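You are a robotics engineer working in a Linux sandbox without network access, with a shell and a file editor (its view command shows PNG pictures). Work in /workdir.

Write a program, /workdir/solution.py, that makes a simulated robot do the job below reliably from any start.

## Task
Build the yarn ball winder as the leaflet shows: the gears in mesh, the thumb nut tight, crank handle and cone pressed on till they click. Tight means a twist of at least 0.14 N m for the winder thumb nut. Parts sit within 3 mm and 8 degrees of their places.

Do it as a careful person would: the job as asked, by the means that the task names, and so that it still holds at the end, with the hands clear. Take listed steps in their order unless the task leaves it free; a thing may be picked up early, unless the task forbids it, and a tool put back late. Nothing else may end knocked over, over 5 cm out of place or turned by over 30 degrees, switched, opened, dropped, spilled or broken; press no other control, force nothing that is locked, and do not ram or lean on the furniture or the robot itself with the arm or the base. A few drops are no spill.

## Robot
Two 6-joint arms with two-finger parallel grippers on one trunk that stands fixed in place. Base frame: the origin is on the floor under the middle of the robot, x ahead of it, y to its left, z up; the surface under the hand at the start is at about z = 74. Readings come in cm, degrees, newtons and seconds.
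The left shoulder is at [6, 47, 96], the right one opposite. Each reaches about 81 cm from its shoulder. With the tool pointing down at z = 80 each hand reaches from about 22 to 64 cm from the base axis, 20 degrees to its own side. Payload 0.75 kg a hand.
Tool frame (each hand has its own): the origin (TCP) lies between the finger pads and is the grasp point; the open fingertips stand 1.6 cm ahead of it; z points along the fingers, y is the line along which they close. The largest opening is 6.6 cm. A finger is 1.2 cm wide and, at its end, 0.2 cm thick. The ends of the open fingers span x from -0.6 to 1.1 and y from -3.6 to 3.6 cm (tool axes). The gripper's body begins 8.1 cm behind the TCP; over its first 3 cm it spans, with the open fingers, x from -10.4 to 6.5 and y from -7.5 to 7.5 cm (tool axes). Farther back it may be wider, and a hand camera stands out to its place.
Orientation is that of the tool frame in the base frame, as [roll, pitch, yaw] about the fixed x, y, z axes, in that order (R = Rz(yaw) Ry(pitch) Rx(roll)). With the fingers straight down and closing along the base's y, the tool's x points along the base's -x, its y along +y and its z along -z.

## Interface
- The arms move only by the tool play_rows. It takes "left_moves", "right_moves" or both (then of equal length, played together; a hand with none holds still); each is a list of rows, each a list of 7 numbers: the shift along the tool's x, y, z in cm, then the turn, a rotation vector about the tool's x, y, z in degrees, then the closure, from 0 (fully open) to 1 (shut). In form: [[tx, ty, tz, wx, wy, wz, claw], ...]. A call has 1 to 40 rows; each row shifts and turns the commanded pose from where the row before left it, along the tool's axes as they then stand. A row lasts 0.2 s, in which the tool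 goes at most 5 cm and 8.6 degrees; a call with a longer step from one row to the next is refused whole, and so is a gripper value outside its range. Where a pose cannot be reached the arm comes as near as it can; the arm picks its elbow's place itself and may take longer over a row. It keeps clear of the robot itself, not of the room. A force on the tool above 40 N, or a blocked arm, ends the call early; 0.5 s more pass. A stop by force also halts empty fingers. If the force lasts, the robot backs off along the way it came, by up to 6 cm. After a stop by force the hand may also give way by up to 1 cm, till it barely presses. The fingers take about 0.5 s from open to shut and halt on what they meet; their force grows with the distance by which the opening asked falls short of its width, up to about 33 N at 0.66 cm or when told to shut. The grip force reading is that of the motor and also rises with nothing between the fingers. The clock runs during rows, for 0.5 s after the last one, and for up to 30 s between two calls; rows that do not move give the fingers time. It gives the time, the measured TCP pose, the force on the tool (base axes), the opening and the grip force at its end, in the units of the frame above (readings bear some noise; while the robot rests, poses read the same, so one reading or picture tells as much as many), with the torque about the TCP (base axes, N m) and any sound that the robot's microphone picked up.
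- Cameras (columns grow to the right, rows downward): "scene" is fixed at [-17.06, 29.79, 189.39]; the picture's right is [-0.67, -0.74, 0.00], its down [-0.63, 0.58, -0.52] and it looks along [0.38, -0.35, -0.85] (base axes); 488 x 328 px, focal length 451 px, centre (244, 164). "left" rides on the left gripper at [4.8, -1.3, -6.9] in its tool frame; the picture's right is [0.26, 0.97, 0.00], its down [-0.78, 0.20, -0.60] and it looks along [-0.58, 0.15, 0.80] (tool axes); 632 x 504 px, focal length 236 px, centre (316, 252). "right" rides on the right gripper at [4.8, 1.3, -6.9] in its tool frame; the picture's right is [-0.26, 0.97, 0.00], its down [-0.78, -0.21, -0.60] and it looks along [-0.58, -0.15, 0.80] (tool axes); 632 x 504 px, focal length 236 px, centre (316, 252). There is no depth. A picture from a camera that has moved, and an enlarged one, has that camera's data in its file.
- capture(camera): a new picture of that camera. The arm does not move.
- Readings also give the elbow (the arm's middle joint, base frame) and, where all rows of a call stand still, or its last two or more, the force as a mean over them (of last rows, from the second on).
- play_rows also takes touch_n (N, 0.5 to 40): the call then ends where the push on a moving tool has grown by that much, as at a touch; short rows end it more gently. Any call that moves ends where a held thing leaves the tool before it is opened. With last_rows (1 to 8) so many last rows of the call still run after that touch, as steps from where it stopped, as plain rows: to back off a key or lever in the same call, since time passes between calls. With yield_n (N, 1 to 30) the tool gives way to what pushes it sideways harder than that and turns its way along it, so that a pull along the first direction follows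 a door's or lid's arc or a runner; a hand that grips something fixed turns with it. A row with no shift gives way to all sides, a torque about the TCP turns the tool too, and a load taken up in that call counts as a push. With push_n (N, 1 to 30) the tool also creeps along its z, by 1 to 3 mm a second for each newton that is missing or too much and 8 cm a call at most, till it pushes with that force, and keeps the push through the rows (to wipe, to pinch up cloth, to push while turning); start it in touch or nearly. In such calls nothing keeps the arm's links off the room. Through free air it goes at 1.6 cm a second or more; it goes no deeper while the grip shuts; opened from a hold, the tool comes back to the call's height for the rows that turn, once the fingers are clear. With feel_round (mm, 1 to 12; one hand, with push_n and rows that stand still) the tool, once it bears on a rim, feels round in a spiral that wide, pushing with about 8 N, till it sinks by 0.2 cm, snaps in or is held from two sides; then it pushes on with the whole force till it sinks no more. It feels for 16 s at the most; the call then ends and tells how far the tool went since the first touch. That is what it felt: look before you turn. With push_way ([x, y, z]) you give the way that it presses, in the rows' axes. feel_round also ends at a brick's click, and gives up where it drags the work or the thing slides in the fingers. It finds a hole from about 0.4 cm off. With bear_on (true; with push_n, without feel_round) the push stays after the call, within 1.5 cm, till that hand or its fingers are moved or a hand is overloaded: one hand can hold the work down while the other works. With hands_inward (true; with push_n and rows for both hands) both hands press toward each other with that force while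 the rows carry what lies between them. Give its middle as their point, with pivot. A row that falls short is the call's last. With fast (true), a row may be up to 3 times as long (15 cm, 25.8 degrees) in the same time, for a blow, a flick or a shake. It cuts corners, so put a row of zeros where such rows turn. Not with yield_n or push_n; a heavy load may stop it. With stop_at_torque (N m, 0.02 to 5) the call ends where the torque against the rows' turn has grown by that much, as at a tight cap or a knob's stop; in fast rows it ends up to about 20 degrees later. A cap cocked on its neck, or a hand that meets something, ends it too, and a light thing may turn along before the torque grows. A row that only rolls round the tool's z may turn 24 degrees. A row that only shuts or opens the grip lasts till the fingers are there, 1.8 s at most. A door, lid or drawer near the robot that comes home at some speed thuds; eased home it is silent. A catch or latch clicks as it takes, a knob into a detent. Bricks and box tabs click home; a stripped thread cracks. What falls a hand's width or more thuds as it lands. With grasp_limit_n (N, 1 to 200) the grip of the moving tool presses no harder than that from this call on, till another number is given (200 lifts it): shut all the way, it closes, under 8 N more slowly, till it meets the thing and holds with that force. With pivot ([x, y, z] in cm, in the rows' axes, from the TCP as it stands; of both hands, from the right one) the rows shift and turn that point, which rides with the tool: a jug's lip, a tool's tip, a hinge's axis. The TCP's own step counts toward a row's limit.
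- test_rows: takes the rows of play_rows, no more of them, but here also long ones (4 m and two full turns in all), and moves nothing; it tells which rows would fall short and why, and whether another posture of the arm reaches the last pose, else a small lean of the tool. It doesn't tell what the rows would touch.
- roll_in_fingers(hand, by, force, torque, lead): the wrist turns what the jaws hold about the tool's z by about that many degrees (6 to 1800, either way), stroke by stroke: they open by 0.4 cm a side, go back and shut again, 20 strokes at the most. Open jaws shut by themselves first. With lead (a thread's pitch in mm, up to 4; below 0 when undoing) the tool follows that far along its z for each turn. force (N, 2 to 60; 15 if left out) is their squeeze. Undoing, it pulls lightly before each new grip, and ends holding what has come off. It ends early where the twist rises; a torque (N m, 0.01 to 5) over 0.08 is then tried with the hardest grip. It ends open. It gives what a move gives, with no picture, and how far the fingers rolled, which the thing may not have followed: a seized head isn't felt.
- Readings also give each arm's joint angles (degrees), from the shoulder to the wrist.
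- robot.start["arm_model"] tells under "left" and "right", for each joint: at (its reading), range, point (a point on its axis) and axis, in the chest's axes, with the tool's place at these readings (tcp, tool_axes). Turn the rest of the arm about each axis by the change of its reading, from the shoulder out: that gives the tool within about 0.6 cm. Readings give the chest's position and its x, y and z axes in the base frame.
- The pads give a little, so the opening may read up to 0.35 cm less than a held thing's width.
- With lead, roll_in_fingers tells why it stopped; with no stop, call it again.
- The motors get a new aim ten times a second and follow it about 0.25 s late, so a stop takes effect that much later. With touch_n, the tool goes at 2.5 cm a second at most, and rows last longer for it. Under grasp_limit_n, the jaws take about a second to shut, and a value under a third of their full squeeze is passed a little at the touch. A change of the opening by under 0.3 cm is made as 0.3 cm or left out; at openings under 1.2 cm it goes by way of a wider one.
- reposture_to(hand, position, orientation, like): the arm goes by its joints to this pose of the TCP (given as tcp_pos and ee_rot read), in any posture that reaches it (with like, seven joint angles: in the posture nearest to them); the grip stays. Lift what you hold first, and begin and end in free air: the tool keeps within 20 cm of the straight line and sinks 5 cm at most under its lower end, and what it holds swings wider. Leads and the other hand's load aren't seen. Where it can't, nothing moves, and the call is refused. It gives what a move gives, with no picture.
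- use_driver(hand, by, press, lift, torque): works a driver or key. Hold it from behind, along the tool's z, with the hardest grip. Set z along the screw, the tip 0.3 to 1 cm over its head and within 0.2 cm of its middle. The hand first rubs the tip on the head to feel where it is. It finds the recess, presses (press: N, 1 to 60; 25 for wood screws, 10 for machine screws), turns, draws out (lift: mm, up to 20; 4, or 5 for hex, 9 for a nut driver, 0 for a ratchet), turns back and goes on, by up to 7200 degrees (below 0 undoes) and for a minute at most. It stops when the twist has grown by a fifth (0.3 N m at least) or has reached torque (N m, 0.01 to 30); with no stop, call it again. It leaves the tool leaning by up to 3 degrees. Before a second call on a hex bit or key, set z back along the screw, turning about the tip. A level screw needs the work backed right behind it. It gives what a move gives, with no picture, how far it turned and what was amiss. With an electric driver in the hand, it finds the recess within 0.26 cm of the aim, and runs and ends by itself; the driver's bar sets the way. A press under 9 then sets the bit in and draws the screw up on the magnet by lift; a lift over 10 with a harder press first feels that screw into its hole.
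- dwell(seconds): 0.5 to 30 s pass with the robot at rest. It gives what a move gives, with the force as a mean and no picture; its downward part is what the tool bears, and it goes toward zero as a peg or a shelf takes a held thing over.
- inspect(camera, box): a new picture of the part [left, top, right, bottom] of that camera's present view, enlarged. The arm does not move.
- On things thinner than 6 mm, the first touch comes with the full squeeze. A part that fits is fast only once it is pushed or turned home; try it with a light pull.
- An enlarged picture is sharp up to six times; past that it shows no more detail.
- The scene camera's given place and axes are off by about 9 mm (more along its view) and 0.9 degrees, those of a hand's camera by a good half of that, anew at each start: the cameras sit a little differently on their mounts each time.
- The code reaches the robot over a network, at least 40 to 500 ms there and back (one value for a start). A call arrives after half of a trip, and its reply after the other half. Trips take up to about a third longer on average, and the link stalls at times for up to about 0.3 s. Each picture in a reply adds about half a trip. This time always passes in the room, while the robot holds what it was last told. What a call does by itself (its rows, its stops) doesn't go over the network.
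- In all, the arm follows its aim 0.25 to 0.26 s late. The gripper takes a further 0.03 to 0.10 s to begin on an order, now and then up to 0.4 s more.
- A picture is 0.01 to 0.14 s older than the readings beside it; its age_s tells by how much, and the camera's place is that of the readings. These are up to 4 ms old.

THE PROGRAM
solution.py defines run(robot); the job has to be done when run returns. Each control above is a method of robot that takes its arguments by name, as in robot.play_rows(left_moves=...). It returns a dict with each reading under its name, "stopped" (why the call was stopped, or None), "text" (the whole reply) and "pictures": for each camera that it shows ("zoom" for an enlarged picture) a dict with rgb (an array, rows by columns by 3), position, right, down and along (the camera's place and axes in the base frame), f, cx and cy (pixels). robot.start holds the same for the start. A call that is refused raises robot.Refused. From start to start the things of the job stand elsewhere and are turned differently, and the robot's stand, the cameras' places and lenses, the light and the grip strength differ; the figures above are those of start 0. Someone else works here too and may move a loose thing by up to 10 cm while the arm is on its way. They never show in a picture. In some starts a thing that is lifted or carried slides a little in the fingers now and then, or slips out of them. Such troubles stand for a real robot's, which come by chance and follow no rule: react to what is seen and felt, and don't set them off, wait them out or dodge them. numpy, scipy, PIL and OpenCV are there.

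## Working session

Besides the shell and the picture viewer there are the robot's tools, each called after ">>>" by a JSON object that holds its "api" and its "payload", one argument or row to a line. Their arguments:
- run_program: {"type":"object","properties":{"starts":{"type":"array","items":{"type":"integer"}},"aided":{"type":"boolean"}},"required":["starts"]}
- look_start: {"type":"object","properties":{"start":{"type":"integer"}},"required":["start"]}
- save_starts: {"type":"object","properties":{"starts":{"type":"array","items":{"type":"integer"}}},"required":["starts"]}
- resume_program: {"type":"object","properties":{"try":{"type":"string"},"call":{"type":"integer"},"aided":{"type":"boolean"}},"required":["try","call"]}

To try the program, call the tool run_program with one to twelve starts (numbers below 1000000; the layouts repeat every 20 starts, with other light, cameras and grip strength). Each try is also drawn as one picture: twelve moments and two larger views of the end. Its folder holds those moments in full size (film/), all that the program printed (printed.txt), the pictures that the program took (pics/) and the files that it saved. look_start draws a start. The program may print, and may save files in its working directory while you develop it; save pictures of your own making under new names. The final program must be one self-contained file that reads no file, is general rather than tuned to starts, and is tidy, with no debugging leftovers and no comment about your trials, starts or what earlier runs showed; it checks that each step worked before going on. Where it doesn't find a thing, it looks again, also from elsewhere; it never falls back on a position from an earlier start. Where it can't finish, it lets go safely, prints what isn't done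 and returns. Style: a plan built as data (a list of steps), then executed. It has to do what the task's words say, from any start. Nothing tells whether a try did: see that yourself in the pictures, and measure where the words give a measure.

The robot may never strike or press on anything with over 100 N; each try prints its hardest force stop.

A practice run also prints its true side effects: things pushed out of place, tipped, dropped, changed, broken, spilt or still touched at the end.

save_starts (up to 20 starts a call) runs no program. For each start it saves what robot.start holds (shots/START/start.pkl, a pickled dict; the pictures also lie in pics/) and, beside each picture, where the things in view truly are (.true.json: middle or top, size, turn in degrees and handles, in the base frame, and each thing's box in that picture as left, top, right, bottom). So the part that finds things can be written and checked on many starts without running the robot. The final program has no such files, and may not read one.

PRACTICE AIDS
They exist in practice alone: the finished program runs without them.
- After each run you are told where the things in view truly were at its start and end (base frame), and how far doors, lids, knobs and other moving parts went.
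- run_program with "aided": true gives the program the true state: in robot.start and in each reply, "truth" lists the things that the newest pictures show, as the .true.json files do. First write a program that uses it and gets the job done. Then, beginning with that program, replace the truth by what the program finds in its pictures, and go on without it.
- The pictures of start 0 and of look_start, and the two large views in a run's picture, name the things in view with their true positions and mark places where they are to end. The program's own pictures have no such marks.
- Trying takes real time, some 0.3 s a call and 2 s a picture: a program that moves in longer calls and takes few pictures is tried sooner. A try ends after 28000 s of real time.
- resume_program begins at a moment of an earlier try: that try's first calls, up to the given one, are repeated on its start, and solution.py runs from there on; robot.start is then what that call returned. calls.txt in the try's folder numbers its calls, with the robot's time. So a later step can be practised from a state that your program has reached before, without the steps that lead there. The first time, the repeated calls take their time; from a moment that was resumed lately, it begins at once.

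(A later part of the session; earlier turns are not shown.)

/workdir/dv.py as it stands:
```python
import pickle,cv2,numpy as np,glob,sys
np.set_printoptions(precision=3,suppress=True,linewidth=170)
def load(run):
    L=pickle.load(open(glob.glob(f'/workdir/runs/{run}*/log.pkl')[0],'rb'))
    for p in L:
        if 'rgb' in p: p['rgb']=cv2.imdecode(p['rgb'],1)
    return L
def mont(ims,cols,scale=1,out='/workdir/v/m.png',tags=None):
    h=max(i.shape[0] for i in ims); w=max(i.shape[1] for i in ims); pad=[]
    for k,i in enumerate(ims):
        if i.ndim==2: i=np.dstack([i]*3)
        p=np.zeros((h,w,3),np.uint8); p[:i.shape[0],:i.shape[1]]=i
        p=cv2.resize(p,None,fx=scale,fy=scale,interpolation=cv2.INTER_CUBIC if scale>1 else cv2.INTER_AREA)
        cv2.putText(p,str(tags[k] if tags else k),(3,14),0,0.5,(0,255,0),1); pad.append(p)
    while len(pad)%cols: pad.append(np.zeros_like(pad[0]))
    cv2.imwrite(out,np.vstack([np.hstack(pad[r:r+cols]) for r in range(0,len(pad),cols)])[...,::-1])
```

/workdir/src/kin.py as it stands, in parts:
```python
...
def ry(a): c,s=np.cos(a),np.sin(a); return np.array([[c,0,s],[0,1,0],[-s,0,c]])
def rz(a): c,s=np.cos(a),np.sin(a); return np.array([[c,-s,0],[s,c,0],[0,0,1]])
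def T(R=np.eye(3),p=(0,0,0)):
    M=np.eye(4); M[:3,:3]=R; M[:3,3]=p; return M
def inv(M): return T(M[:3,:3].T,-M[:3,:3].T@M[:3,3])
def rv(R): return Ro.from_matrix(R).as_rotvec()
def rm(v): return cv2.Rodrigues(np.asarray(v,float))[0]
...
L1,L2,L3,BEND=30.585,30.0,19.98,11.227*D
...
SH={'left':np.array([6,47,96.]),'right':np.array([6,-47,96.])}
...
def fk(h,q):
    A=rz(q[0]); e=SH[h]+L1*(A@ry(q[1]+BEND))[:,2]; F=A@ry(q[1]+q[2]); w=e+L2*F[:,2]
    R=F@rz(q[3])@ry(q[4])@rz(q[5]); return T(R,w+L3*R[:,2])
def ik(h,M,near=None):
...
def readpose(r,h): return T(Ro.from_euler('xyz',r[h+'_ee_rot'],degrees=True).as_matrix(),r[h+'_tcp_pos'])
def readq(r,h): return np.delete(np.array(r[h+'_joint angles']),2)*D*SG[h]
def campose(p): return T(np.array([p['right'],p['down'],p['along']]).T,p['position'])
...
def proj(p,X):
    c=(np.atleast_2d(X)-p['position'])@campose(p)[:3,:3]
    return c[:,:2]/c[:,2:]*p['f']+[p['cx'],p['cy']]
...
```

View /workdir/v/m2.png

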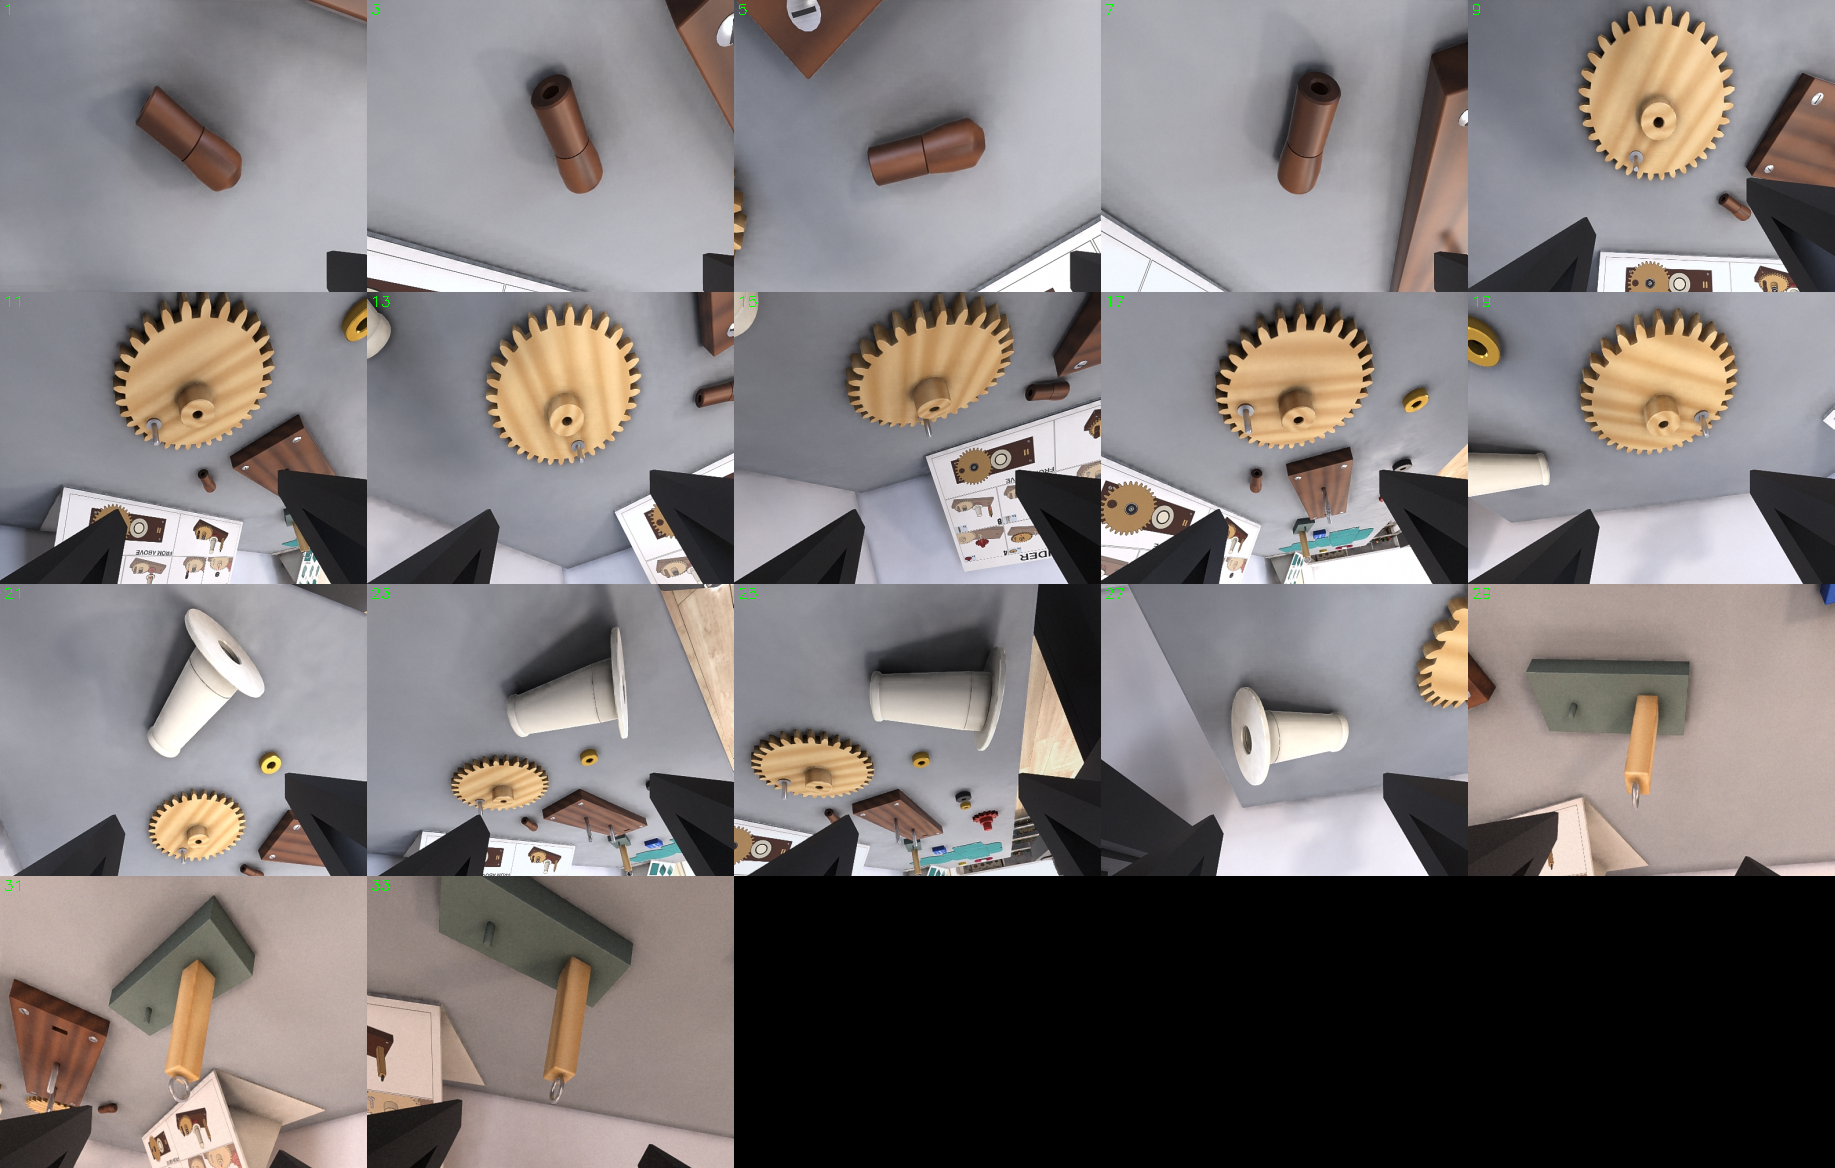

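View /workdir/v/m.png

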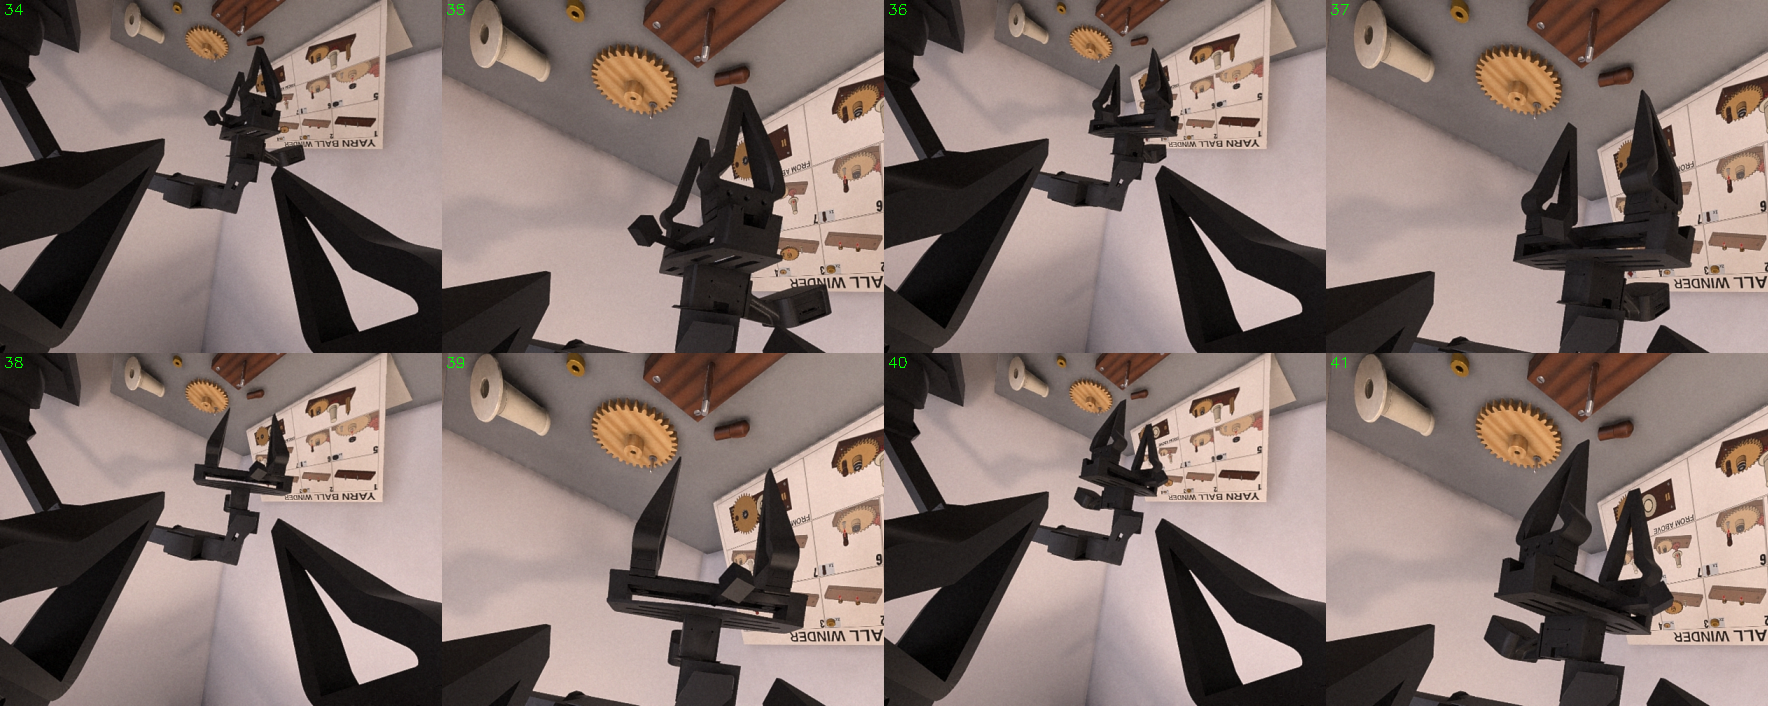

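```bash
cd /workdir; cat > t1.py <<'E'
from dv import *
exec(open('src/kin.py').read())
L=load('008')
for i,p in enumerate(L[18:30:2]):
    r=p['read']; print(18+2*i,p['tag'],r['right_tcp_pos'],r['right_ee_rot'],r['right_joint angles'],r['right_elbow'],r['stopped'])
cam={'position': np.array([-21.49,  47.47, 110.05]), 'right': np.array([-0.6759, -0.737 ,  0.    ]), 'down': np.array([-0.1837,  0.1685, -0.9684]), 'along': np.array([ 0.7137, -0.6546, -0.2493]), 'f': 1555.7, 'cx': 257.8, 'cy': 13.8}
def bp(u,z):
    d=campose(cam)[:3,:3]@[(u[0]/1.6-cam['cx'])/cam['f'],(u[1]/1.6-cam['cy'])/cam['f'],1]
    return cam['position']+d*(z-cam['position'][2])/d[2]
print('nut',bp((472,486),75.3),'spacer',bp((746,343),75),'hub',bp((490,69),77.2))
P=np.array([bp(u,76) for u in [(42,392),(198,463),(722,267),(562,219),(87,388),(204,442),(680,267),(560,229),(344,346),(517,285),(146,406),(168,401),(189,411),(166,417)]])
c=P[:4].mean(0); ex=P[2]+P[3]-P[0]-P[1]; ex/=np.linalg.norm(ex); ey=np.cross([0,0,1],ex)
print(c,ex); print((P-c)@np.array([ex,ey]).T)
for i,u in((8,(342,237)),(9,(517,161)),(1,(198,517))):
    zs=np.arange(72,84,.01); print(zs[np.argmin([abs(proj(cam,[*P[i][:2],z])[0,1]*1.6-u[1]) for z in zs])])
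E
python3 t1.py; grep -n -i block runs/008_start13/calls.txt; ls runs/008_start13/film
```

```text
18 large gear [46.36, -29.48, 88.47] [179.2, 39.9, 109.3] [39.5, 30.6, 0.0, 89.3, -38.3, 78.3, 124.1] [21.8, -33.99, 118.81] None
20 winding cone [32.6, -43.43, 91.68] [179.9, 10.4, -150.1] [4.3, -15.5, 0.0, 135.9, 5.8, 50.5, -29.0] [3.7, -47.19, 126.49] None
22 winding cone [30.29, -48.99, 89.88] [-179.6, 35.6, -119.8] [-33.2, -11.2, 0.0, 144.2, 43.5, 57.7, -120.8] [6.0, -46.99, 126.6] None
24 winding cone [32.92, -49.76, 89.37] [-179.3, 38.9, -96.6] [-31.1, 3.4, 0.0, 130.2, 38.1, 69.1, -135.5] [12.61, -51.0, 125.59] None
26 winding cone [31.37, -33.24, 87.95] [-179.3, 40.4, 102.5] [49.2, 14.0, 0.0, 119.1, -31.7, 76.6, 142.8] [14.51, -37.11, 123.69] None
28 guide [42.72, -7.49, 95.99] [-178.3, -0.6, 172.5] [47.3, 42.3, 0.0, 44.3, -0.4, 95.2, 54.7] [22.7, -28.89, 114.19] None
nut [32.14  -4.342 75.3  ] spacer [ 34.665 -21.067  75.   ] hub [ 63.128 -35.329  77.2  ]
[ 42.812 -11.068  76.   ] [ 0.024 -1.     0.   ]
[[-13.426   4.166]
 [-13.23   -4.166]
 [ 13.468  -4.19 ]
 [ 13.188   4.19 ]
 [-12.084   3.368]
 [-12.039  -3.016]
 [ 12.266  -3.035]
 [ 12.193   3.382]
 [ -2.98    0.035]
 [  6.134   0.043]
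 [-11.574   0.689]
 [-10.76    0.506]
 [-10.78   -0.668]
 [-11.664  -0.524]]
80.2000000000042
81.06000000000464
74.09000000000107
00_0s.png
01_10s.png
02_16s.png
03_27s.png
04_38s.png
05_46s.png
06_61s.png
07_66s.png
08_82s.png
09_96s.png
10_102s.png
11_112s.png
```

View /workdir/runs/008_start13/film.png

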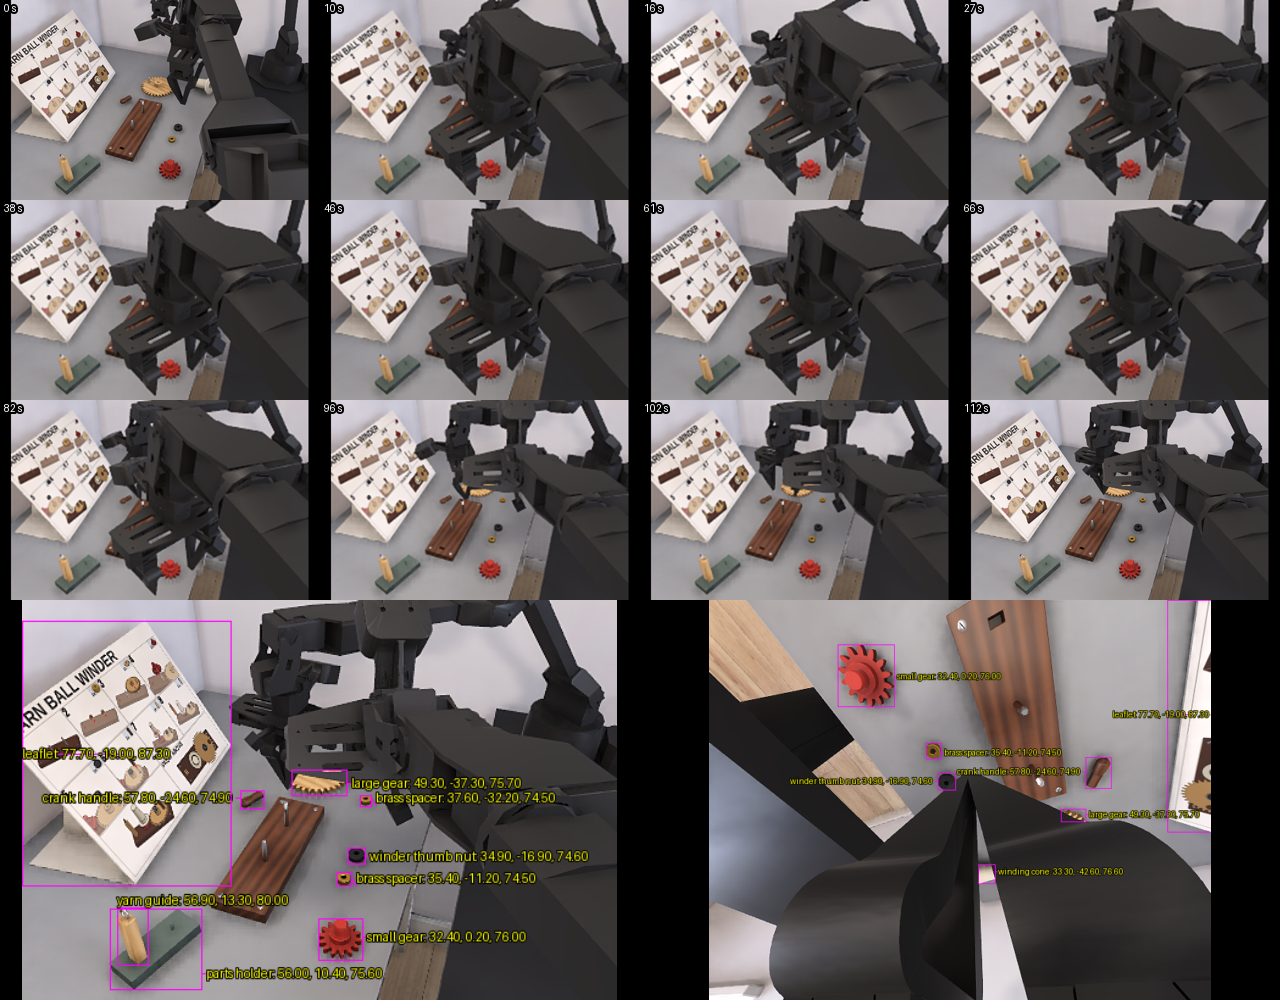

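```bash
cd /workdir; cat > src/shape.py <<'E'
from scipy.spatial import ConvexHull
def apply(M,P): return np.asarray(P,float)@M[:3,:3].T+M[:3,3]
def unit(v): return v/np.linalg.norm(v,axis=-1,keepdims=True)
def circle(r,z,n,at=(0,0)):
    a=np.arange(n)*2*np.pi/n
    return np.c_[at[0]+r*np.cos(a),at[1]+r*np.sin(a),np.full(n,z)]
class Shape:
    def __init__(s,hulls=True): s.corners=[]; s.planes=[]; s.P=np.zeros((0,3)); s.Tn=np.zeros((0,3)); s.sides=np.zeros((0,6)); s.hulls=hulls
    def solid(s,V):
        s.corners.append(np.array(V,float))
        if s.hulls: s.planes.append(np.unique(ConvexHull(V).equations.round(5),axis=0))
        return s
    def edge(s,P,Tn): s.P=np.r_[s.P,P]; s.Tn=np.r_[s.Tn,unit(Tn)]; return s
    def ring(s,r,z,at=(0,0),n=36):
        P=circle(r,z,n,at); return s.edge(P,np.roll(P,-1,0)-np.roll(P,1,0))
    def line(s,a,b,n):
        a,b=np.array(a,float),np.array(b,float); return s.edge(a+(b-a)*((np.arange(n)+.5)/n)[:,None],np.tile(b-a,(n,1)))
    def lathe(s,prof,at=(0,0),n=6):
        for (r0,z0),(r1,z1) in zip(prof,prof[1:]):
            if z1>z0+1e-6:
                s.solid(np.r_[circle(r0,z0,16,at),circle(r1,z1,16,at)])
                if n: s.sides=np.r_[s.sides,[[*at,r0+(r1-r0)*t,z0+(z1-z0)*t,(r1-r0)/(z1-z0),k] for t in (np.arange(n)+.5)/n for k in(-1,1)]]
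        return s
    def rect(s,x,y,z,n,at=(0,0)):
        V=[[at[0]+i*x,at[1]+j*y,z] for i,j in((-1,-1),(1,-1),(1,1),(-1,1))]
        for k in range(4): s.line(V[k],V[k-1],n[k%2])
        return s
    def box(s,x,y,z0,z1,at=(0,0)):
        return s.solid([[at[0]+i*x,at[1]+j*y,z] for i in(-1,1) for j in(-1,1) for z in(z0,z1)])
    def teeth(s,count,prof,z,n=1):
        for k in range(count):
            R=rz(2*np.pi*k/count)
            for side in(-1,1):
                V=np.array([[r,side*w,z] for r,w in prof])@R.T
                for a,b in zip(V,V[1:]): s.line(a,b,n)
            s.edge([R@[prof[-1][0],0,z]],R[:,1:2].T)
        return s
    def contour(s,eye):
        c,r,z,k,side=s.sides[:,:2],*s.sides[:,2:].T
        v=eye[:2]-c; d=np.linalg.norm(v,axis=1); cs=(r+k*(eye[2]-z))/d
        a=np.arctan2(v[:,1],v[:,0])+side*np.arccos(np.clip(cs,-1,1)); e=np.c_[np.cos(a),np.sin(a)]
        return np.r_[s.P,np.c_[c+e*r[:,None],z]],np.r_[s.Tn,unit(np.c_[e*k[:,None],np.ones(len(k))])],np.r_[np.ones(len(s.P),bool),abs(cs)<1]
    def hides(s,P,eye,margin=-0.01):
        hid=np.zeros(len(P),bool)
        for E in s.planes:
            a=P@E[:,:3].T+E[:,3]-margin; b=E[:,:3]@eye+E[:,3]-margin
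            with np.errstate(all='ignore'): t=a/(a-b)
            t0=np.where((a>0)&(b<0),t,0).max(1); t1=np.where((a<0)&(b>0),t,1).min(1)
            hid|=(t0<t1)&~((a>0)&(b>0)).any(1)
        return hid
def pix(p,C):
    return C[:,:2]/np.maximum(C[:,2:],1e-3)*p['f']+[p['cx'],p['cy']]
def pixn(p,C,Tn):
    u=pix(p,C); t=pix(p,C+1e-3*Tn)-u+1e-12
    return u,unit(np.c_[-t[:,1],t[:,0]])
def smooth(p):
    if 'sm' not in p: p['sm']=cv2.GaussianBlur(np.sqrt(p['rgb'].astype(np.float32)+4),(0,0),0.8)
    return p['sm']
def sample(img,U):
    U=U.astype(np.float32)-0.5
    return cv2.remap(img,U[...,0],U[...,1],cv2.INTER_LINEAR,borderMode=cv2.BORDER_REPLICATE)
def edges_near(p,u,n,sigma):
    R=int(np.ceil(2.5*sigma))+2; s=np.arange(-R,R+1); t=np.c_[n[:,1],-n[:,0]]
    line=u[:,None]+s[None,:,None]*n[:,None]
    prof=sum(sample(smooth(p),line+k*t[:,None]) for k in(-1.5,0,1.5))/3
    g=np.linalg.norm(prof[:,2:]-prof[:,:-2],axis=2)
    a,b,c=g[:,:-2],g[:,1:-1],g[:,2:]
    off=s[2:-2]+np.clip(0.5*(a-c)/np.minimum(a-2*b+c,-1e-6),-.5,.5)
    st=b*b/(b*b+0.8**2)*((b>=a)&(b>c))
    w=st*np.exp(-0.5*(off/sigma)**2); k=w.argmax(1); i=np.arange(len(u))
    return off[i,k],st[i,k]
def inside(p,u,m=3):
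    h,w=p['rgb'].shape[:2]; return (u[:,0]>m)&(u[:,0]<w-m)&(u[:,1]>m)&(u[:,1]<h-m)
E
cat > calib.py <<'E'
from dv import *
exec(open('src/kin.py').read()); exec(open('src/shape.py').read())
from scipy.optimize import least_squares
def base(d,hulls=True):
    s=Shape(hulls).box(d['L'],d['W'],0,d['H']).rect(d['L'],d['W'],d['H'],(14,30)).rect(d['Lb'],d['Wb'],0,(8,16))
    for i in(-1,1):
        for j in(-1,1): s.ring(d['sr'],d['H']+0.02,(i*d['sx'],j*d['sy']),12)
    s.rect(d['mw'],d['ml'],d['H'],(4,3),(d['mx'],0))
    s.lathe([(d['ar'],d['H']),(d['ar'],d['h1']-.15)],(d['a1'],0),10).ring(d['tr1'],d['h1'],(d['a1'],0),12).ring(d['ar'],d['H'],(d['a1'],0),12)
    s.lathe([(d['ar'],d['H']),(d['ar'],d['h2']-1.3)],(d['a2'],0),10).ring(d['tr2'],d['h2'],(d['a2'],0),12).ring(d['ar'],d['H'],(d['a2'],0),12)
    s.lathe([(d['thr'],d['h2']-1.2),(d['thr'],d['h2']-.15)],(d['a2'],0),4)
    return s
def fingers(w):
    s=Shape()
    for k in(-1,1):
        s.solid([[x,k*(w/2+y),z] for x,y,z in[(-.8,-.2,1.9),(.8,-.2,1.9),(-.8,.4,1.9),(.8,.4,1.9),(-2.6,-.2,-4.2),(2.6,-.2,-4.2),(-2.6,2.3,-4.2),(2.6,2.3,-4.2),(2.4,2.5,-9),(-2.4,2.5,-9),(2.4,-.2,-9),(-2.4,-.2,-9)]])
    return s
def fingerhid(p,C):
    h=p['cam']; Tc=inv(readpose(p['read'],h))@campose(p)
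    return fingers(p['read'][h+'_gripper_width']).hides(apply(Tc,C),Tc[:3,3])
def visible(p,s,M,occ=()):
    eye=inv(M)[:3,3]; P,Tn,v=s.contour(eye); C=apply(M,P)
    v&=(C[:,2]>1)&inside(p,pix(p,C))&~s.hides(P,eye)
    if p['cam']!='scene': v&=~fingerhid(p,C)
    for o,Mo in occ: v&=~o.hides(apply(inv(Mo),C),inv(Mo)[:3,3])
    return C,Tn@M[:3,:3].T,v
def shift_search(p,u,n,R):
    g=smooth(p); g=cv2.GaussianBlur(g,(0,0),1.2); gx=cv2.Sobel(g,-1,1,0)/4; gy=cv2.Sobel(g,-1,0,1)/4
    pad=R+4; gx,gy=[np.pad(a,((pad,pad),(pad,pad),(0,0))) for a in(gx,gy)]
    S=0
    for (x,y),(a,b) in zip(u.astype(int)+pad,n):
        e=np.linalg.norm(a*gx[y-R:y+R+1,x-R:x+R+1]+b*gy[y-R:y+R+1,x-R:x+R+1],axis=2); S=S+e*e/(e*e+.5)
    k=np.unravel_index(S.argmax(),S.shape); return np.array([k[1]-R,k[0]-R]),S.max()/len(u)
def twist(x,c): R=rm(x[3:]); return T(R,c-R@c+x[:3])
def fit1(p,s,M,sigmas=(6,4,3,2,1.5,1,1),prior=(1,.05)):
    for sg in sigmas:
        C,Tn,v=visible(p,s,M); C,Tn=C[v],Tn[v]; u,n=pixn(p,C,Tn); off,st=edges_near(p,u,n,sg)
        c=C.mean(0); Ju=np.c_[n,-(n*C[:,:2]).sum(1)/C[:,2]]*p['f']/C[:,2:]; J=np.c_[Ju,np.cross(C-c,Ju)]; x=np.zeros(6)
        for _ in range(5):
            w=st/(1+((off-J@x)/(sg*.5))**2)**2
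            x=np.linalg.solve(J.T*w@J+np.diag(1/np.repeat(prior,3)**2),J.T*w@off)
        M=twist(x,c)@M
    return M,(st*(abs(off)<1)).mean()
def coarse(p,s,M,R=40,rolls=(-6,-3,0,3,6)):
    best=(-1,)
    for a in rolls:
        M1=twist(np.r_[0,0,0,unit(M[:3,3])*a*D],M[:3,3])@M
        C,Tn,v=visible(p,s,M1); u,n=pixn(p,C[v],Tn[v]); d,sc=shift_search(p,u,n,R)
        if sc>best[0]:
            a0=unit(C[v].mean(0)); a1=unit(np.r_[a0[:2]/a0[2]+d/p['f'],1]); best=(sc,T(rm(np.cross(a0,a1)))@M1)
    return best[1]
def draw(p,s,M,k=1,img=None,col=(0,255,0)):
    img=cv2.resize(p['rgb'],None,fx=k,fy=k,interpolation=cv2.INTER_CUBIC) if img is None else img
    C,Tn,v=visible(p,s,M)
    for u in pix(p,C[v]): cv2.circle(img,tuple((((u*k)-.5)*16).astype(int)),12,col,-1,cv2.LINE_AA,4)
    return img
def bundle(make,d,free,views,sigmas=(2,1.5,1,1),verbose=True):
    # views: list of [pictures, M]
    for sg in sigmas:
        s=make(d); ss=[make({**d,k:d[k]+1e-3},False) for k in free]; nf=len(free); blocks=[]
        for pics,M in views:
            Js=[];offs=[];sts=[];c=M[:3,3]
            for p in pics:
                C,Tn,v=visible(p,s,M)
                if v.sum()<3: continue
                u,n=pixn(p,C[v],Tn[v]); off,st=edges_near(p,u,n,sg); Cv=C[v]
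                Ju=np.c_[n,-(n*Cv[:,:2]).sum(1)/Cv[:,2]]*p['f']/Cv[:,2:]
                Jd=[((apply(M,o.contour(inv(M)[:3,3])[0])[v]-Cv)*Ju).sum(1)/1e-3 for o in ss]
                Js.append(np.c_[np.array(Jd).T.reshape(len(Cv),nf),Ju,np.cross(Cv-c,Ju)]); offs.append(off); sts.append(st)
            blocks.append((np.vstack(Js),np.concatenate(offs),np.concatenate(sts)))
        x=np.zeros(nf+6*len(views))
        for _ in range(6):
            H=np.diag(np.r_[np.full(nf,1/.2**2),np.tile([1,1,1,100,100,100],len(views))]); g=np.zeros(len(x)); rs=[]
            for i,(J,off,st) in enumerate(blocks):
                ix=np.r_[np.arange(nf),nf+6*i+np.arange(6)]; r=off-J@x[ix]; w=st/(1+(r/(sg*.6))**2)**2
                H[np.ix_(ix,ix)]+=J.T*w@J; g[ix]+=J.T*w@off; rs.append(abs(r[st>.5]))
            x=np.linalg.solve(H,g)
        d={**d,**{k:d[k]+x[i] for i,k in enumerate(free)}}
        for i,vw in enumerate(views): vw[1]=twist(x[nf+6*i:nf+6*i+6],vw[1][:3,3])@vw[1]
    if verbose:
        sd=np.sqrt(np.diag(np.linalg.inv(H)))*.4
        print('med res',np.median(np.concatenate(rs)).round(3),' '.join(f'{k}={d[k]:.3f}({sd[i]:.3f})' for i,k in enumerate(free)))
    return d
E
cat > t2.py <<'E'
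exec(open('calib.py').read())
L=[p for p in load('007') if p['tag']=='base']
d=dict(L=13.5,W=4.3,Lb=13.5,Wb=4.3,H=2,sr=.45,sx=12.3,sy=3.2,mw=.45,ml=.6,mx=-11.3,ar=.4,h1=6.3,h2=7.1,a1=-3.03,a2=6.2,tr1=.25,tr2=.25,thr=.38)
s=base(d); best=(-1,)
p=L[1]
for yaw in range(-115,-64,5):
    M=coarse(p,s,inv(campose(p))@T(rz(yaw*D),[47,-15,74]),50,(0,)); M,sc=fit1(p,s,M)
    if sc>best[0]: best=(sc,campose(p)@M)
B=best[1]; print(best); B=T(rz(np.arctan2(B[1,0],B[0,0])),[*B[:2,3],74])
views=[]
for p in L:
    M=coarse(p,s,inv(campose(p))@B); M,sc=fit1(p,s,M); W=campose(p)@M
    print(round(sc,2),W[:3,3],rv(W[:3,:3]@B[:3,:3].T)/D)
    if sc>.3: views.append([[p],M])
d=bundle(base,d,[k for k in d if k!='sx'],views,(3,2,1.5,1,1,1))
pickle.dump((d,[(L.index(v[0][0]) if 0 else [i for i,q in enumerate(L) if q is v[0][0]][0],v[1]) for v in views]),open('base1.pkl','wb'))
mont([draw(v[0][0],base(d),v[1],1.5)[:450] for v in views[:4]],2,1)
E
python3 t2.py
```

```text
(np.float32(0.64573854), array([[  0.035,   0.998,  -0.052,  48.575],
       [ -0.999,   0.035,   0.006, -12.375],
       [  0.007,   0.051,   0.999,  74.969],
       [  0.   ,   0.   ,   0.   ,   1.   ]]))
0.73 [ 47.435 -13.647  74.706] [-2.069  0.961  0.138]
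0.65 [ 48.702 -12.203  74.869] [-1.749 -2.915 -1.314]
0.64 [ 48.721 -12.935  74.368] [-0.563 -0.005 -1.174]
0.82 [ 48.424 -11.786  74.861] [-1.185 -3.097 -0.754]
0.68 [ 48.589 -12.21   75.972] [ 1.092 -0.846 -0.108]
0.38 [ 47.987 -12.006  73.748] [ 0.835 -0.685 -2.468]
0.41 [ 47.871 -12.564  73.61 ] [0.53  1.858 1.883]
0.67 [ 48.913 -12.73   74.558] [-1.164 -2.059 -0.726]
0.63 [ 48.877 -12.351  74.845] [-1.437 -3.627 -1.094]
0.62 [ 47.599 -12.495  74.354] [-0.576 -1.152 -0.291]
0.59 [ 47.153 -13.059  74.9  ] [-2.007 -1.143 -0.731]
0.56 [ 47.329 -13.106  74.362] [-0.714  0.968 -1.259]
0.55 [ 48.637 -12.385  74.507] [-0.671 -0.669 -1.226]
0.6 [ 47.957 -12.276  74.459] [-0.417 -0.642 -0.061]
0.68 [ 48.641 -12.32   74.544] [-0.811 -2.136 -0.645]
0.62 [ 48.56  -12.16   74.761] [-1.604 -3.152 -1.226]
0.62 [ 48.091 -12.182  74.588] [-0.282 -3.48  -0.296]
0.75 [ 48.208 -12.063  74.621] [-1.13  -3.335 -0.629]
0.53 [ 47.938 -12.315  74.502] [-0.631 -2.723 -0.399]
0.46 [ 47.375 -12.709  73.734] [ 1.737  0.884 -2.068]
0.55 [ 48.672 -12.125  75.085] [ 0.576 -0.725  0.075]
0.56 [ 48.604 -12.305  74.463] [-0.451 -0.621 -0.192]
0.69 [ 48.413 -11.835  74.567] [-1.261 -3.06  -0.645]
0.64 [ 49.032 -12.602  74.467] [-1.015 -2.248 -0.708]
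0.56 [ 48.805 -12.922  75.082] [ 0.226  0.455 -1.122]
0.74 [ 48.29  -11.859  74.645] [-1.265 -3.139 -0.699]
med res 0.171 L=13.563(0.004) W=4.530(0.002) Lb=13.500(0.080) Wb=4.415(0.080) H=2.021(0.040) sr=0.442(0.002) sy=3.334(0.003) mw=0.443(0.004) ml=0.740(0.005) mx=-11.274(0.005) ar=0.382(0.002) h1=6.202(0.040) h2=7.108(0.041) a1=-3.042(0.006) a2=6.238(0.005) tr1=0.286(0.002) tr2=0.301(0.003) thr=0.381(0.004)
```

View /workdir/v/m.png

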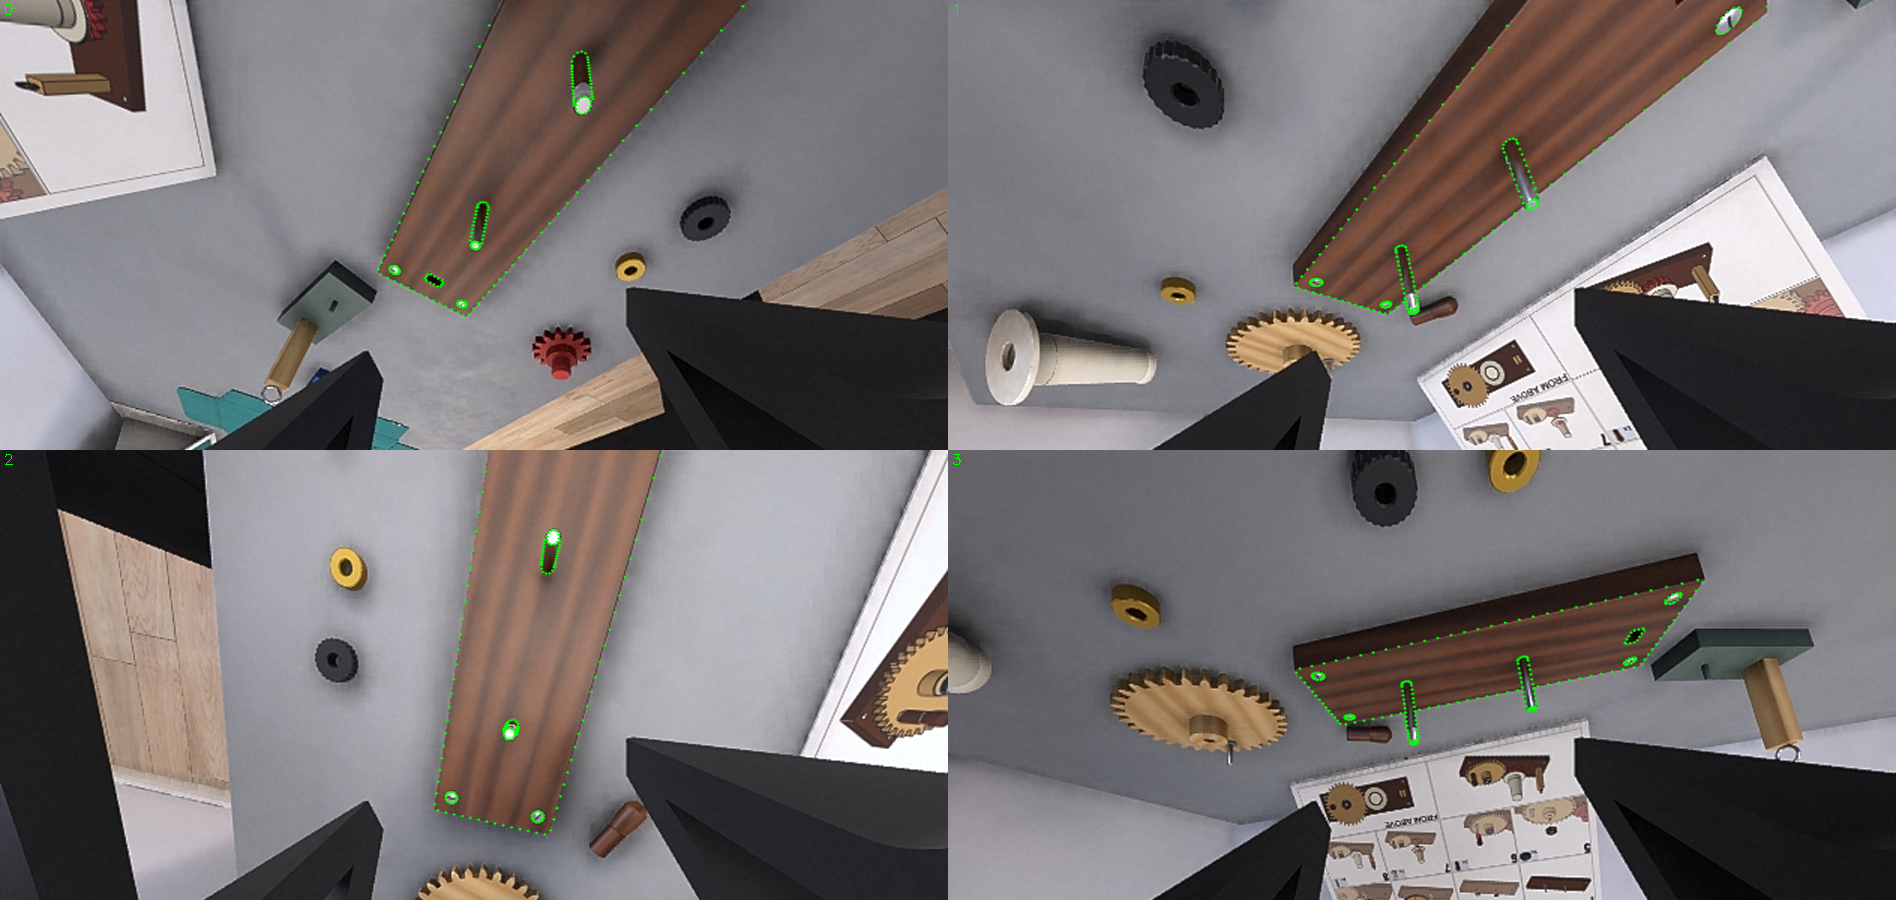

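```bash
cd /workdir; sed -i "s/rect(d\['Lb'\],d\['Wb'\],0/rect(d['L'],d['W'],0/" calib.py; cat > t3.py <<'E'
exec(open('calib.py').read())
L=[p for p in load('007') if p['tag']=='base']
d,vs=pickle.load(open('base1.pkl','rb')); d.pop('Lb',0); d.pop('Wb',0)
views=[[[L[i]],M] for i,M in vs]
d=bundle(base,d,[k for k in d if k!='sx'],views,(3,2,1.5,1,1,1))
pickle.dump((d,[(i,v[1]) for (i,_),v in zip(vs,views)]),open('base2.pkl','wb'))
E
python3 t3.py; cat > armfit.py <<'E'
exec(open('calib.py').read())
def frames(h,q):
    A=rz(q[0]); e=SH[h]+L1*(A@ry(q[1]+BEND))[:,2]; F=A@ry(q[1]+q[2]); w=e+L2*F[:,2]
    G=F@rz(q[3]); R=G@ry(q[4])@rz(q[5])
    return np.array([SH[h],SH[h],e,w,w,w]),np.array([[0,0,1],A[:,1],A[:,1],F[:,2],G[:,1],R[:,2]]),R
def grav(h,q):
    P,A,R=frames(h,q); e,w=P[2],P[3]; g=np.array([0,0,-9.81])
    ms=[(0.8,P[0]+.65*(e-P[0]),1),(0.32,e+.35*(w-e),2),(0.41,e+.85*(w-e),3),(.11,w+5*R[:,2],4),(0.62,w+R@[-1.0,0,10.5],5)]
    t=np.zeros(6)
    for m,c,k in ms: t[:k+1]+=(A[:k+1]*np.cross((c-P[:k+1])/100,m*g)).sum(1)
    return t
def err6(A,B): return np.r_[A[:3,3]-B[:3,3],rv(A[:3,:3]@B[:3,:3].T)/D]
def armfit(data,h,mode,show=True):
    qs=[ik(h,readpose(p['read'],h),readq(p['read'],h)) for p,M in data]; tg=[grav(h,q) for q in qs]
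    Tc=inv(readpose(data[0][0]['read'],h))@campose(data[0][0]); W=campose(data[0][0])@data[0][1]
    def res(x):
        B=T(rz(x[2]),[x[0],x[1],74]); out=[]
        for (p,M),q,t in zip(data,qs,tg):
            dq=x[3:9]*D
            if 'c' in mode: dq=dq+x[15:21]*D*t
            if 'p' in mode: dq=dq+x[21:27]*D*np.tanh(t/.05)
            C=fk(h,q+dq)@Tc@T(rm(x[12:15]*D),x[9:12]); Ct=B@inv(M*[1,1,1,1]); Ct[:3,3]=B[:3,3]+(Ct[:3,3]-B[:3,3])*(1+x[27])
            out.append(err6(C,Ct))
        return np.array(out)
    x0=np.zeros(28); x0[:3]=[*W[:2,3],np.arctan2(W[1,0],W[0,0])]
    r=least_squares(lambda x:np.r_[(res(x)/[.05,.05,.05,.15,.15,.15]).ravel(),x[3:9]/2,x[9:12]/.5,x[12:15]/.7,x[15:27]/3,x[27]/.01],x0,loss='soft_l1')
    x=r.x; e=res(x)
    print(mode,'rms',np.sqrt((e**2).mean(0)),'\n base',x[:3],'off',x[3:9],'cam',x[9:15],'\n comp',x[15:21],'play',x[21:27],'scale',x[27])
    return x,e,qs,tg
E
cat > t4.py <<'E'
exec(open('armfit.py').read())
L=[p for p in load('007') if p['tag']=='base']
d,vs=pickle.load(open('base2.pkl','rb')); data=[(L[i],M) for i,M in vs]
for mode in('','c','cp'): x,e,qs,tg=armfit(data,'right',mode)
for a,q,t in zip(e,qs,tg): print(a.round(2),(q/D).round(0),t.round(2))
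E
python3 t4.py
```

```text
med res 0.161 L=13.564(0.004) W=4.529(0.002) H=1.906(0.006) sr=0.441(0.002) sy=3.336(0.003) mw=0.444(0.004) ml=0.741(0.005) mx=-11.274(0.005) ar=0.383(0.002) h1=6.082(0.011) h2=7.008(0.012) a1=-3.041(0.006) a2=6.242(0.005) tr1=0.286(0.002) tr2=0.301(0.003) thr=0.382(0.003)
 rms [0.3   0.239 0.236 0.643 0.571 0.339] 
 base [ 48.168 -12.064  -1.566] off [ 0.29  -0.168  0.231  0.652 -0.827  1.082] cam [-0.58  -0.436  0.431  0.161 -0.5   -0.079] 
 comp [-0.  0.  0.  0.  0.  0.] play [0. 0. 0. 0. 0. 0.] scale -0.003531120203931753
c rms [0.298 0.237 0.236 0.641 0.569 0.341] 
 base [ 48.294 -12.232  -1.571] off [ 0.058 -0.    -0.639  0.674 -0.893  1.095] cam [-0.575 -0.461  0.49   0.172 -0.508 -0.081] 
 comp [-0.    -0.018  0.271 -0.155 -0.6   -1.634] play [0. 0. 0. 0. 0. 0.] scale -0.008128556341808355
cp rms [0.298 0.237 0.236 0.646 0.566 0.335] 
 base [ 48.305 -12.249  -1.571] off [ 0.035 -0.    -0.203  0.675 -0.896  1.091] cam [-0.575 -0.466  0.496  0.172 -0.503 -0.08 ] 
 comp [-0.    -0.017  0.279 -0.085 -0.416 -0.004] play [ 0.    -0.001 -0.459 -0.017 -0.039 -0.284] scale -0.008524981317944422
[-0.27  0.05  0.17 -0.25 -0.7   0.04] [  27.   32.   67.   21.   77. -116.] [ 0.    7.59  3.5  -0.29  0.02 -0.01]
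[-0.01 -0.    0.03 -0.07  0.06  0.02] [ 62.  33.  79. -37.  74. 108.] [ 0.    7.35  3.23  0.42 -0.12  0.  ]
[-0.17  0.04  0.02 -0.12 -0.31 -0.08] [27. 34. 65. 16. 84. 89.] [ 0.    7.64  3.43 -0.13 -0.04 -0.  ]
[-0.11 -0.02 -0.07  0.05 -0.26  0.11] [ 72.   8. 122. -59.  52. 107.] [ 0.    4.79  2.83  0.39 -0.2  -0.  ]
[ 0.09  0.04  0.05 -0.08  0.24 -0.01] [ 48.  38.  52. -11.  90. 112.] [ 0.    7.98  3.49  0.18 -0.02  0.  ]
[ 0.47 -0.96 -0.9   2.54  1.27 -0.04] [38. 46. 42.  2. 95. -6.] [ 0.    8.53  3.53 -0.04  0.03  0.  ]
[ 1.35 -0.67 -0.76  2.02  2.28  1.66] [ 50.  41.  55. -13.  82. -57.] [ 0.    8.23  3.54  0.11  0.05 -0.01]
[ 0.06  0.01 -0.01  0.02  0.13  0.04] [41. 24. 78. -5. 65. 81.] [0.   6.99 3.59 0.11 0.16 0.01]
[ 0.   -0.06  0.02  0.04  0.08  0.05] [ 56.  24.  75. -19.  77.  85.] [0.   6.97 3.51 0.27 0.04 0.  ]
[-0.04  0.01  0.01 -0.07  0.03 -0.08] [ 34.  28.  76.   9.  71. -50.] [ 0.    7.24  3.5  -0.14  0.1   0.  ]
[ 0.01  0.04 -0.02 -0.07  0.01 -0.12] [ 28.  11.  98.  17.  52. -56.] [ 0.    5.82  3.59 -0.19  0.25 -0.01]
[ 0.04 -0.08 -0.    0.17  0.06  0.05] [ 51.  31.  62. -17.  82. -70.] [ 0.    7.57  3.57  0.15  0.06 -0.01]
[-0.05  0.01  0.01 -0.07 -0.01  0.07] [34. 41. 47. 10. 94. 42.] [ 0.    8.23  3.52 -0.08  0.02  0.01]
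[-0.03  0.01 -0.05 -0.02 -0.12 -0.01] [42. 32. 61. -8. 83.  5.] [ 0.    7.68  3.61  0.1   0.11 -0.01]
[ 0.11  0.01 -0.01 -0.03  0.23 -0.03] [40. 26. 71.  2. 76. 40.] [0.   7.19 3.61 0.02 0.13 0.01]
[-0.02 -0.02  0.05  0.06  0.13  0.18] [ 58.  26.  98. -46.  52. 105.] [ 0.    6.65  3.09  0.37 -0.07  0.  ]
[ 0.08  0.03  0.04 -0.1   0.24 -0.08] [39. 17. 91.  4. 59.  7.] [ 0.    6.35  3.57 -0.03  0.22  0.01]
[-0.14  0.12  0.   -0.03 -0.16  0.02] [ 53.   8. 118. -35.  31.  67.] [0.   5.15 3.16 0.2  0.19 0.  ]
[ 0.11  0.06  0.01 -0.05  0.24 -0.04] [37. 15. 90.  4. 59. -5.] [ 0.    6.26  3.65 -0.04  0.25  0.  ]
[ 0.02 -0.16  0.08  0.26  0.05  0.1 ] [ 57.  48.  40. -24.  96. -59.] [ 0.    8.6   3.49  0.24 -0.01 -0.01]
[ 0.13 -0.03  0.06 -0.08  0.43 -0.1 ] [44. 44. 52. -6. 93. 84.] [ 0.    8.27  3.38  0.14 -0.1  -0.01]
[ 0.02 -0.03 -0.   -0.06  0.17  0.02] [ 37.  44.  42.   4. 100.  46.] [ 0.    8.36  3.47  0.   -0.03 -0.  ]
[-0.05  0.03 -0.    0.13 -0.21  0.09] [ 63.  25. 104. -57.  58. 104.] [ 0.    6.34  2.79  0.41 -0.23 -0.01]
[-0.01 -0.03 -0.   -0.05  0.09  0.03] [41. 36. 53. -4. 93. 78.] [ 0.    7.83  3.49  0.1  -0.01 -0.  ]
[-0.21 -0.01 -0.05 -0.27 -0.48 -0.17] [ 39.  59.  19.   4. 120. 146.] [ 0.    8.78  3.17 -0.01 -0.26 -0.01]
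[-0.13  0.09 -0.02  0.   -0.19  0.05] [ 60.  17. 111. -49.  46.  87.] [ 0.    5.78  2.94  0.33 -0.06 -0.01]
```

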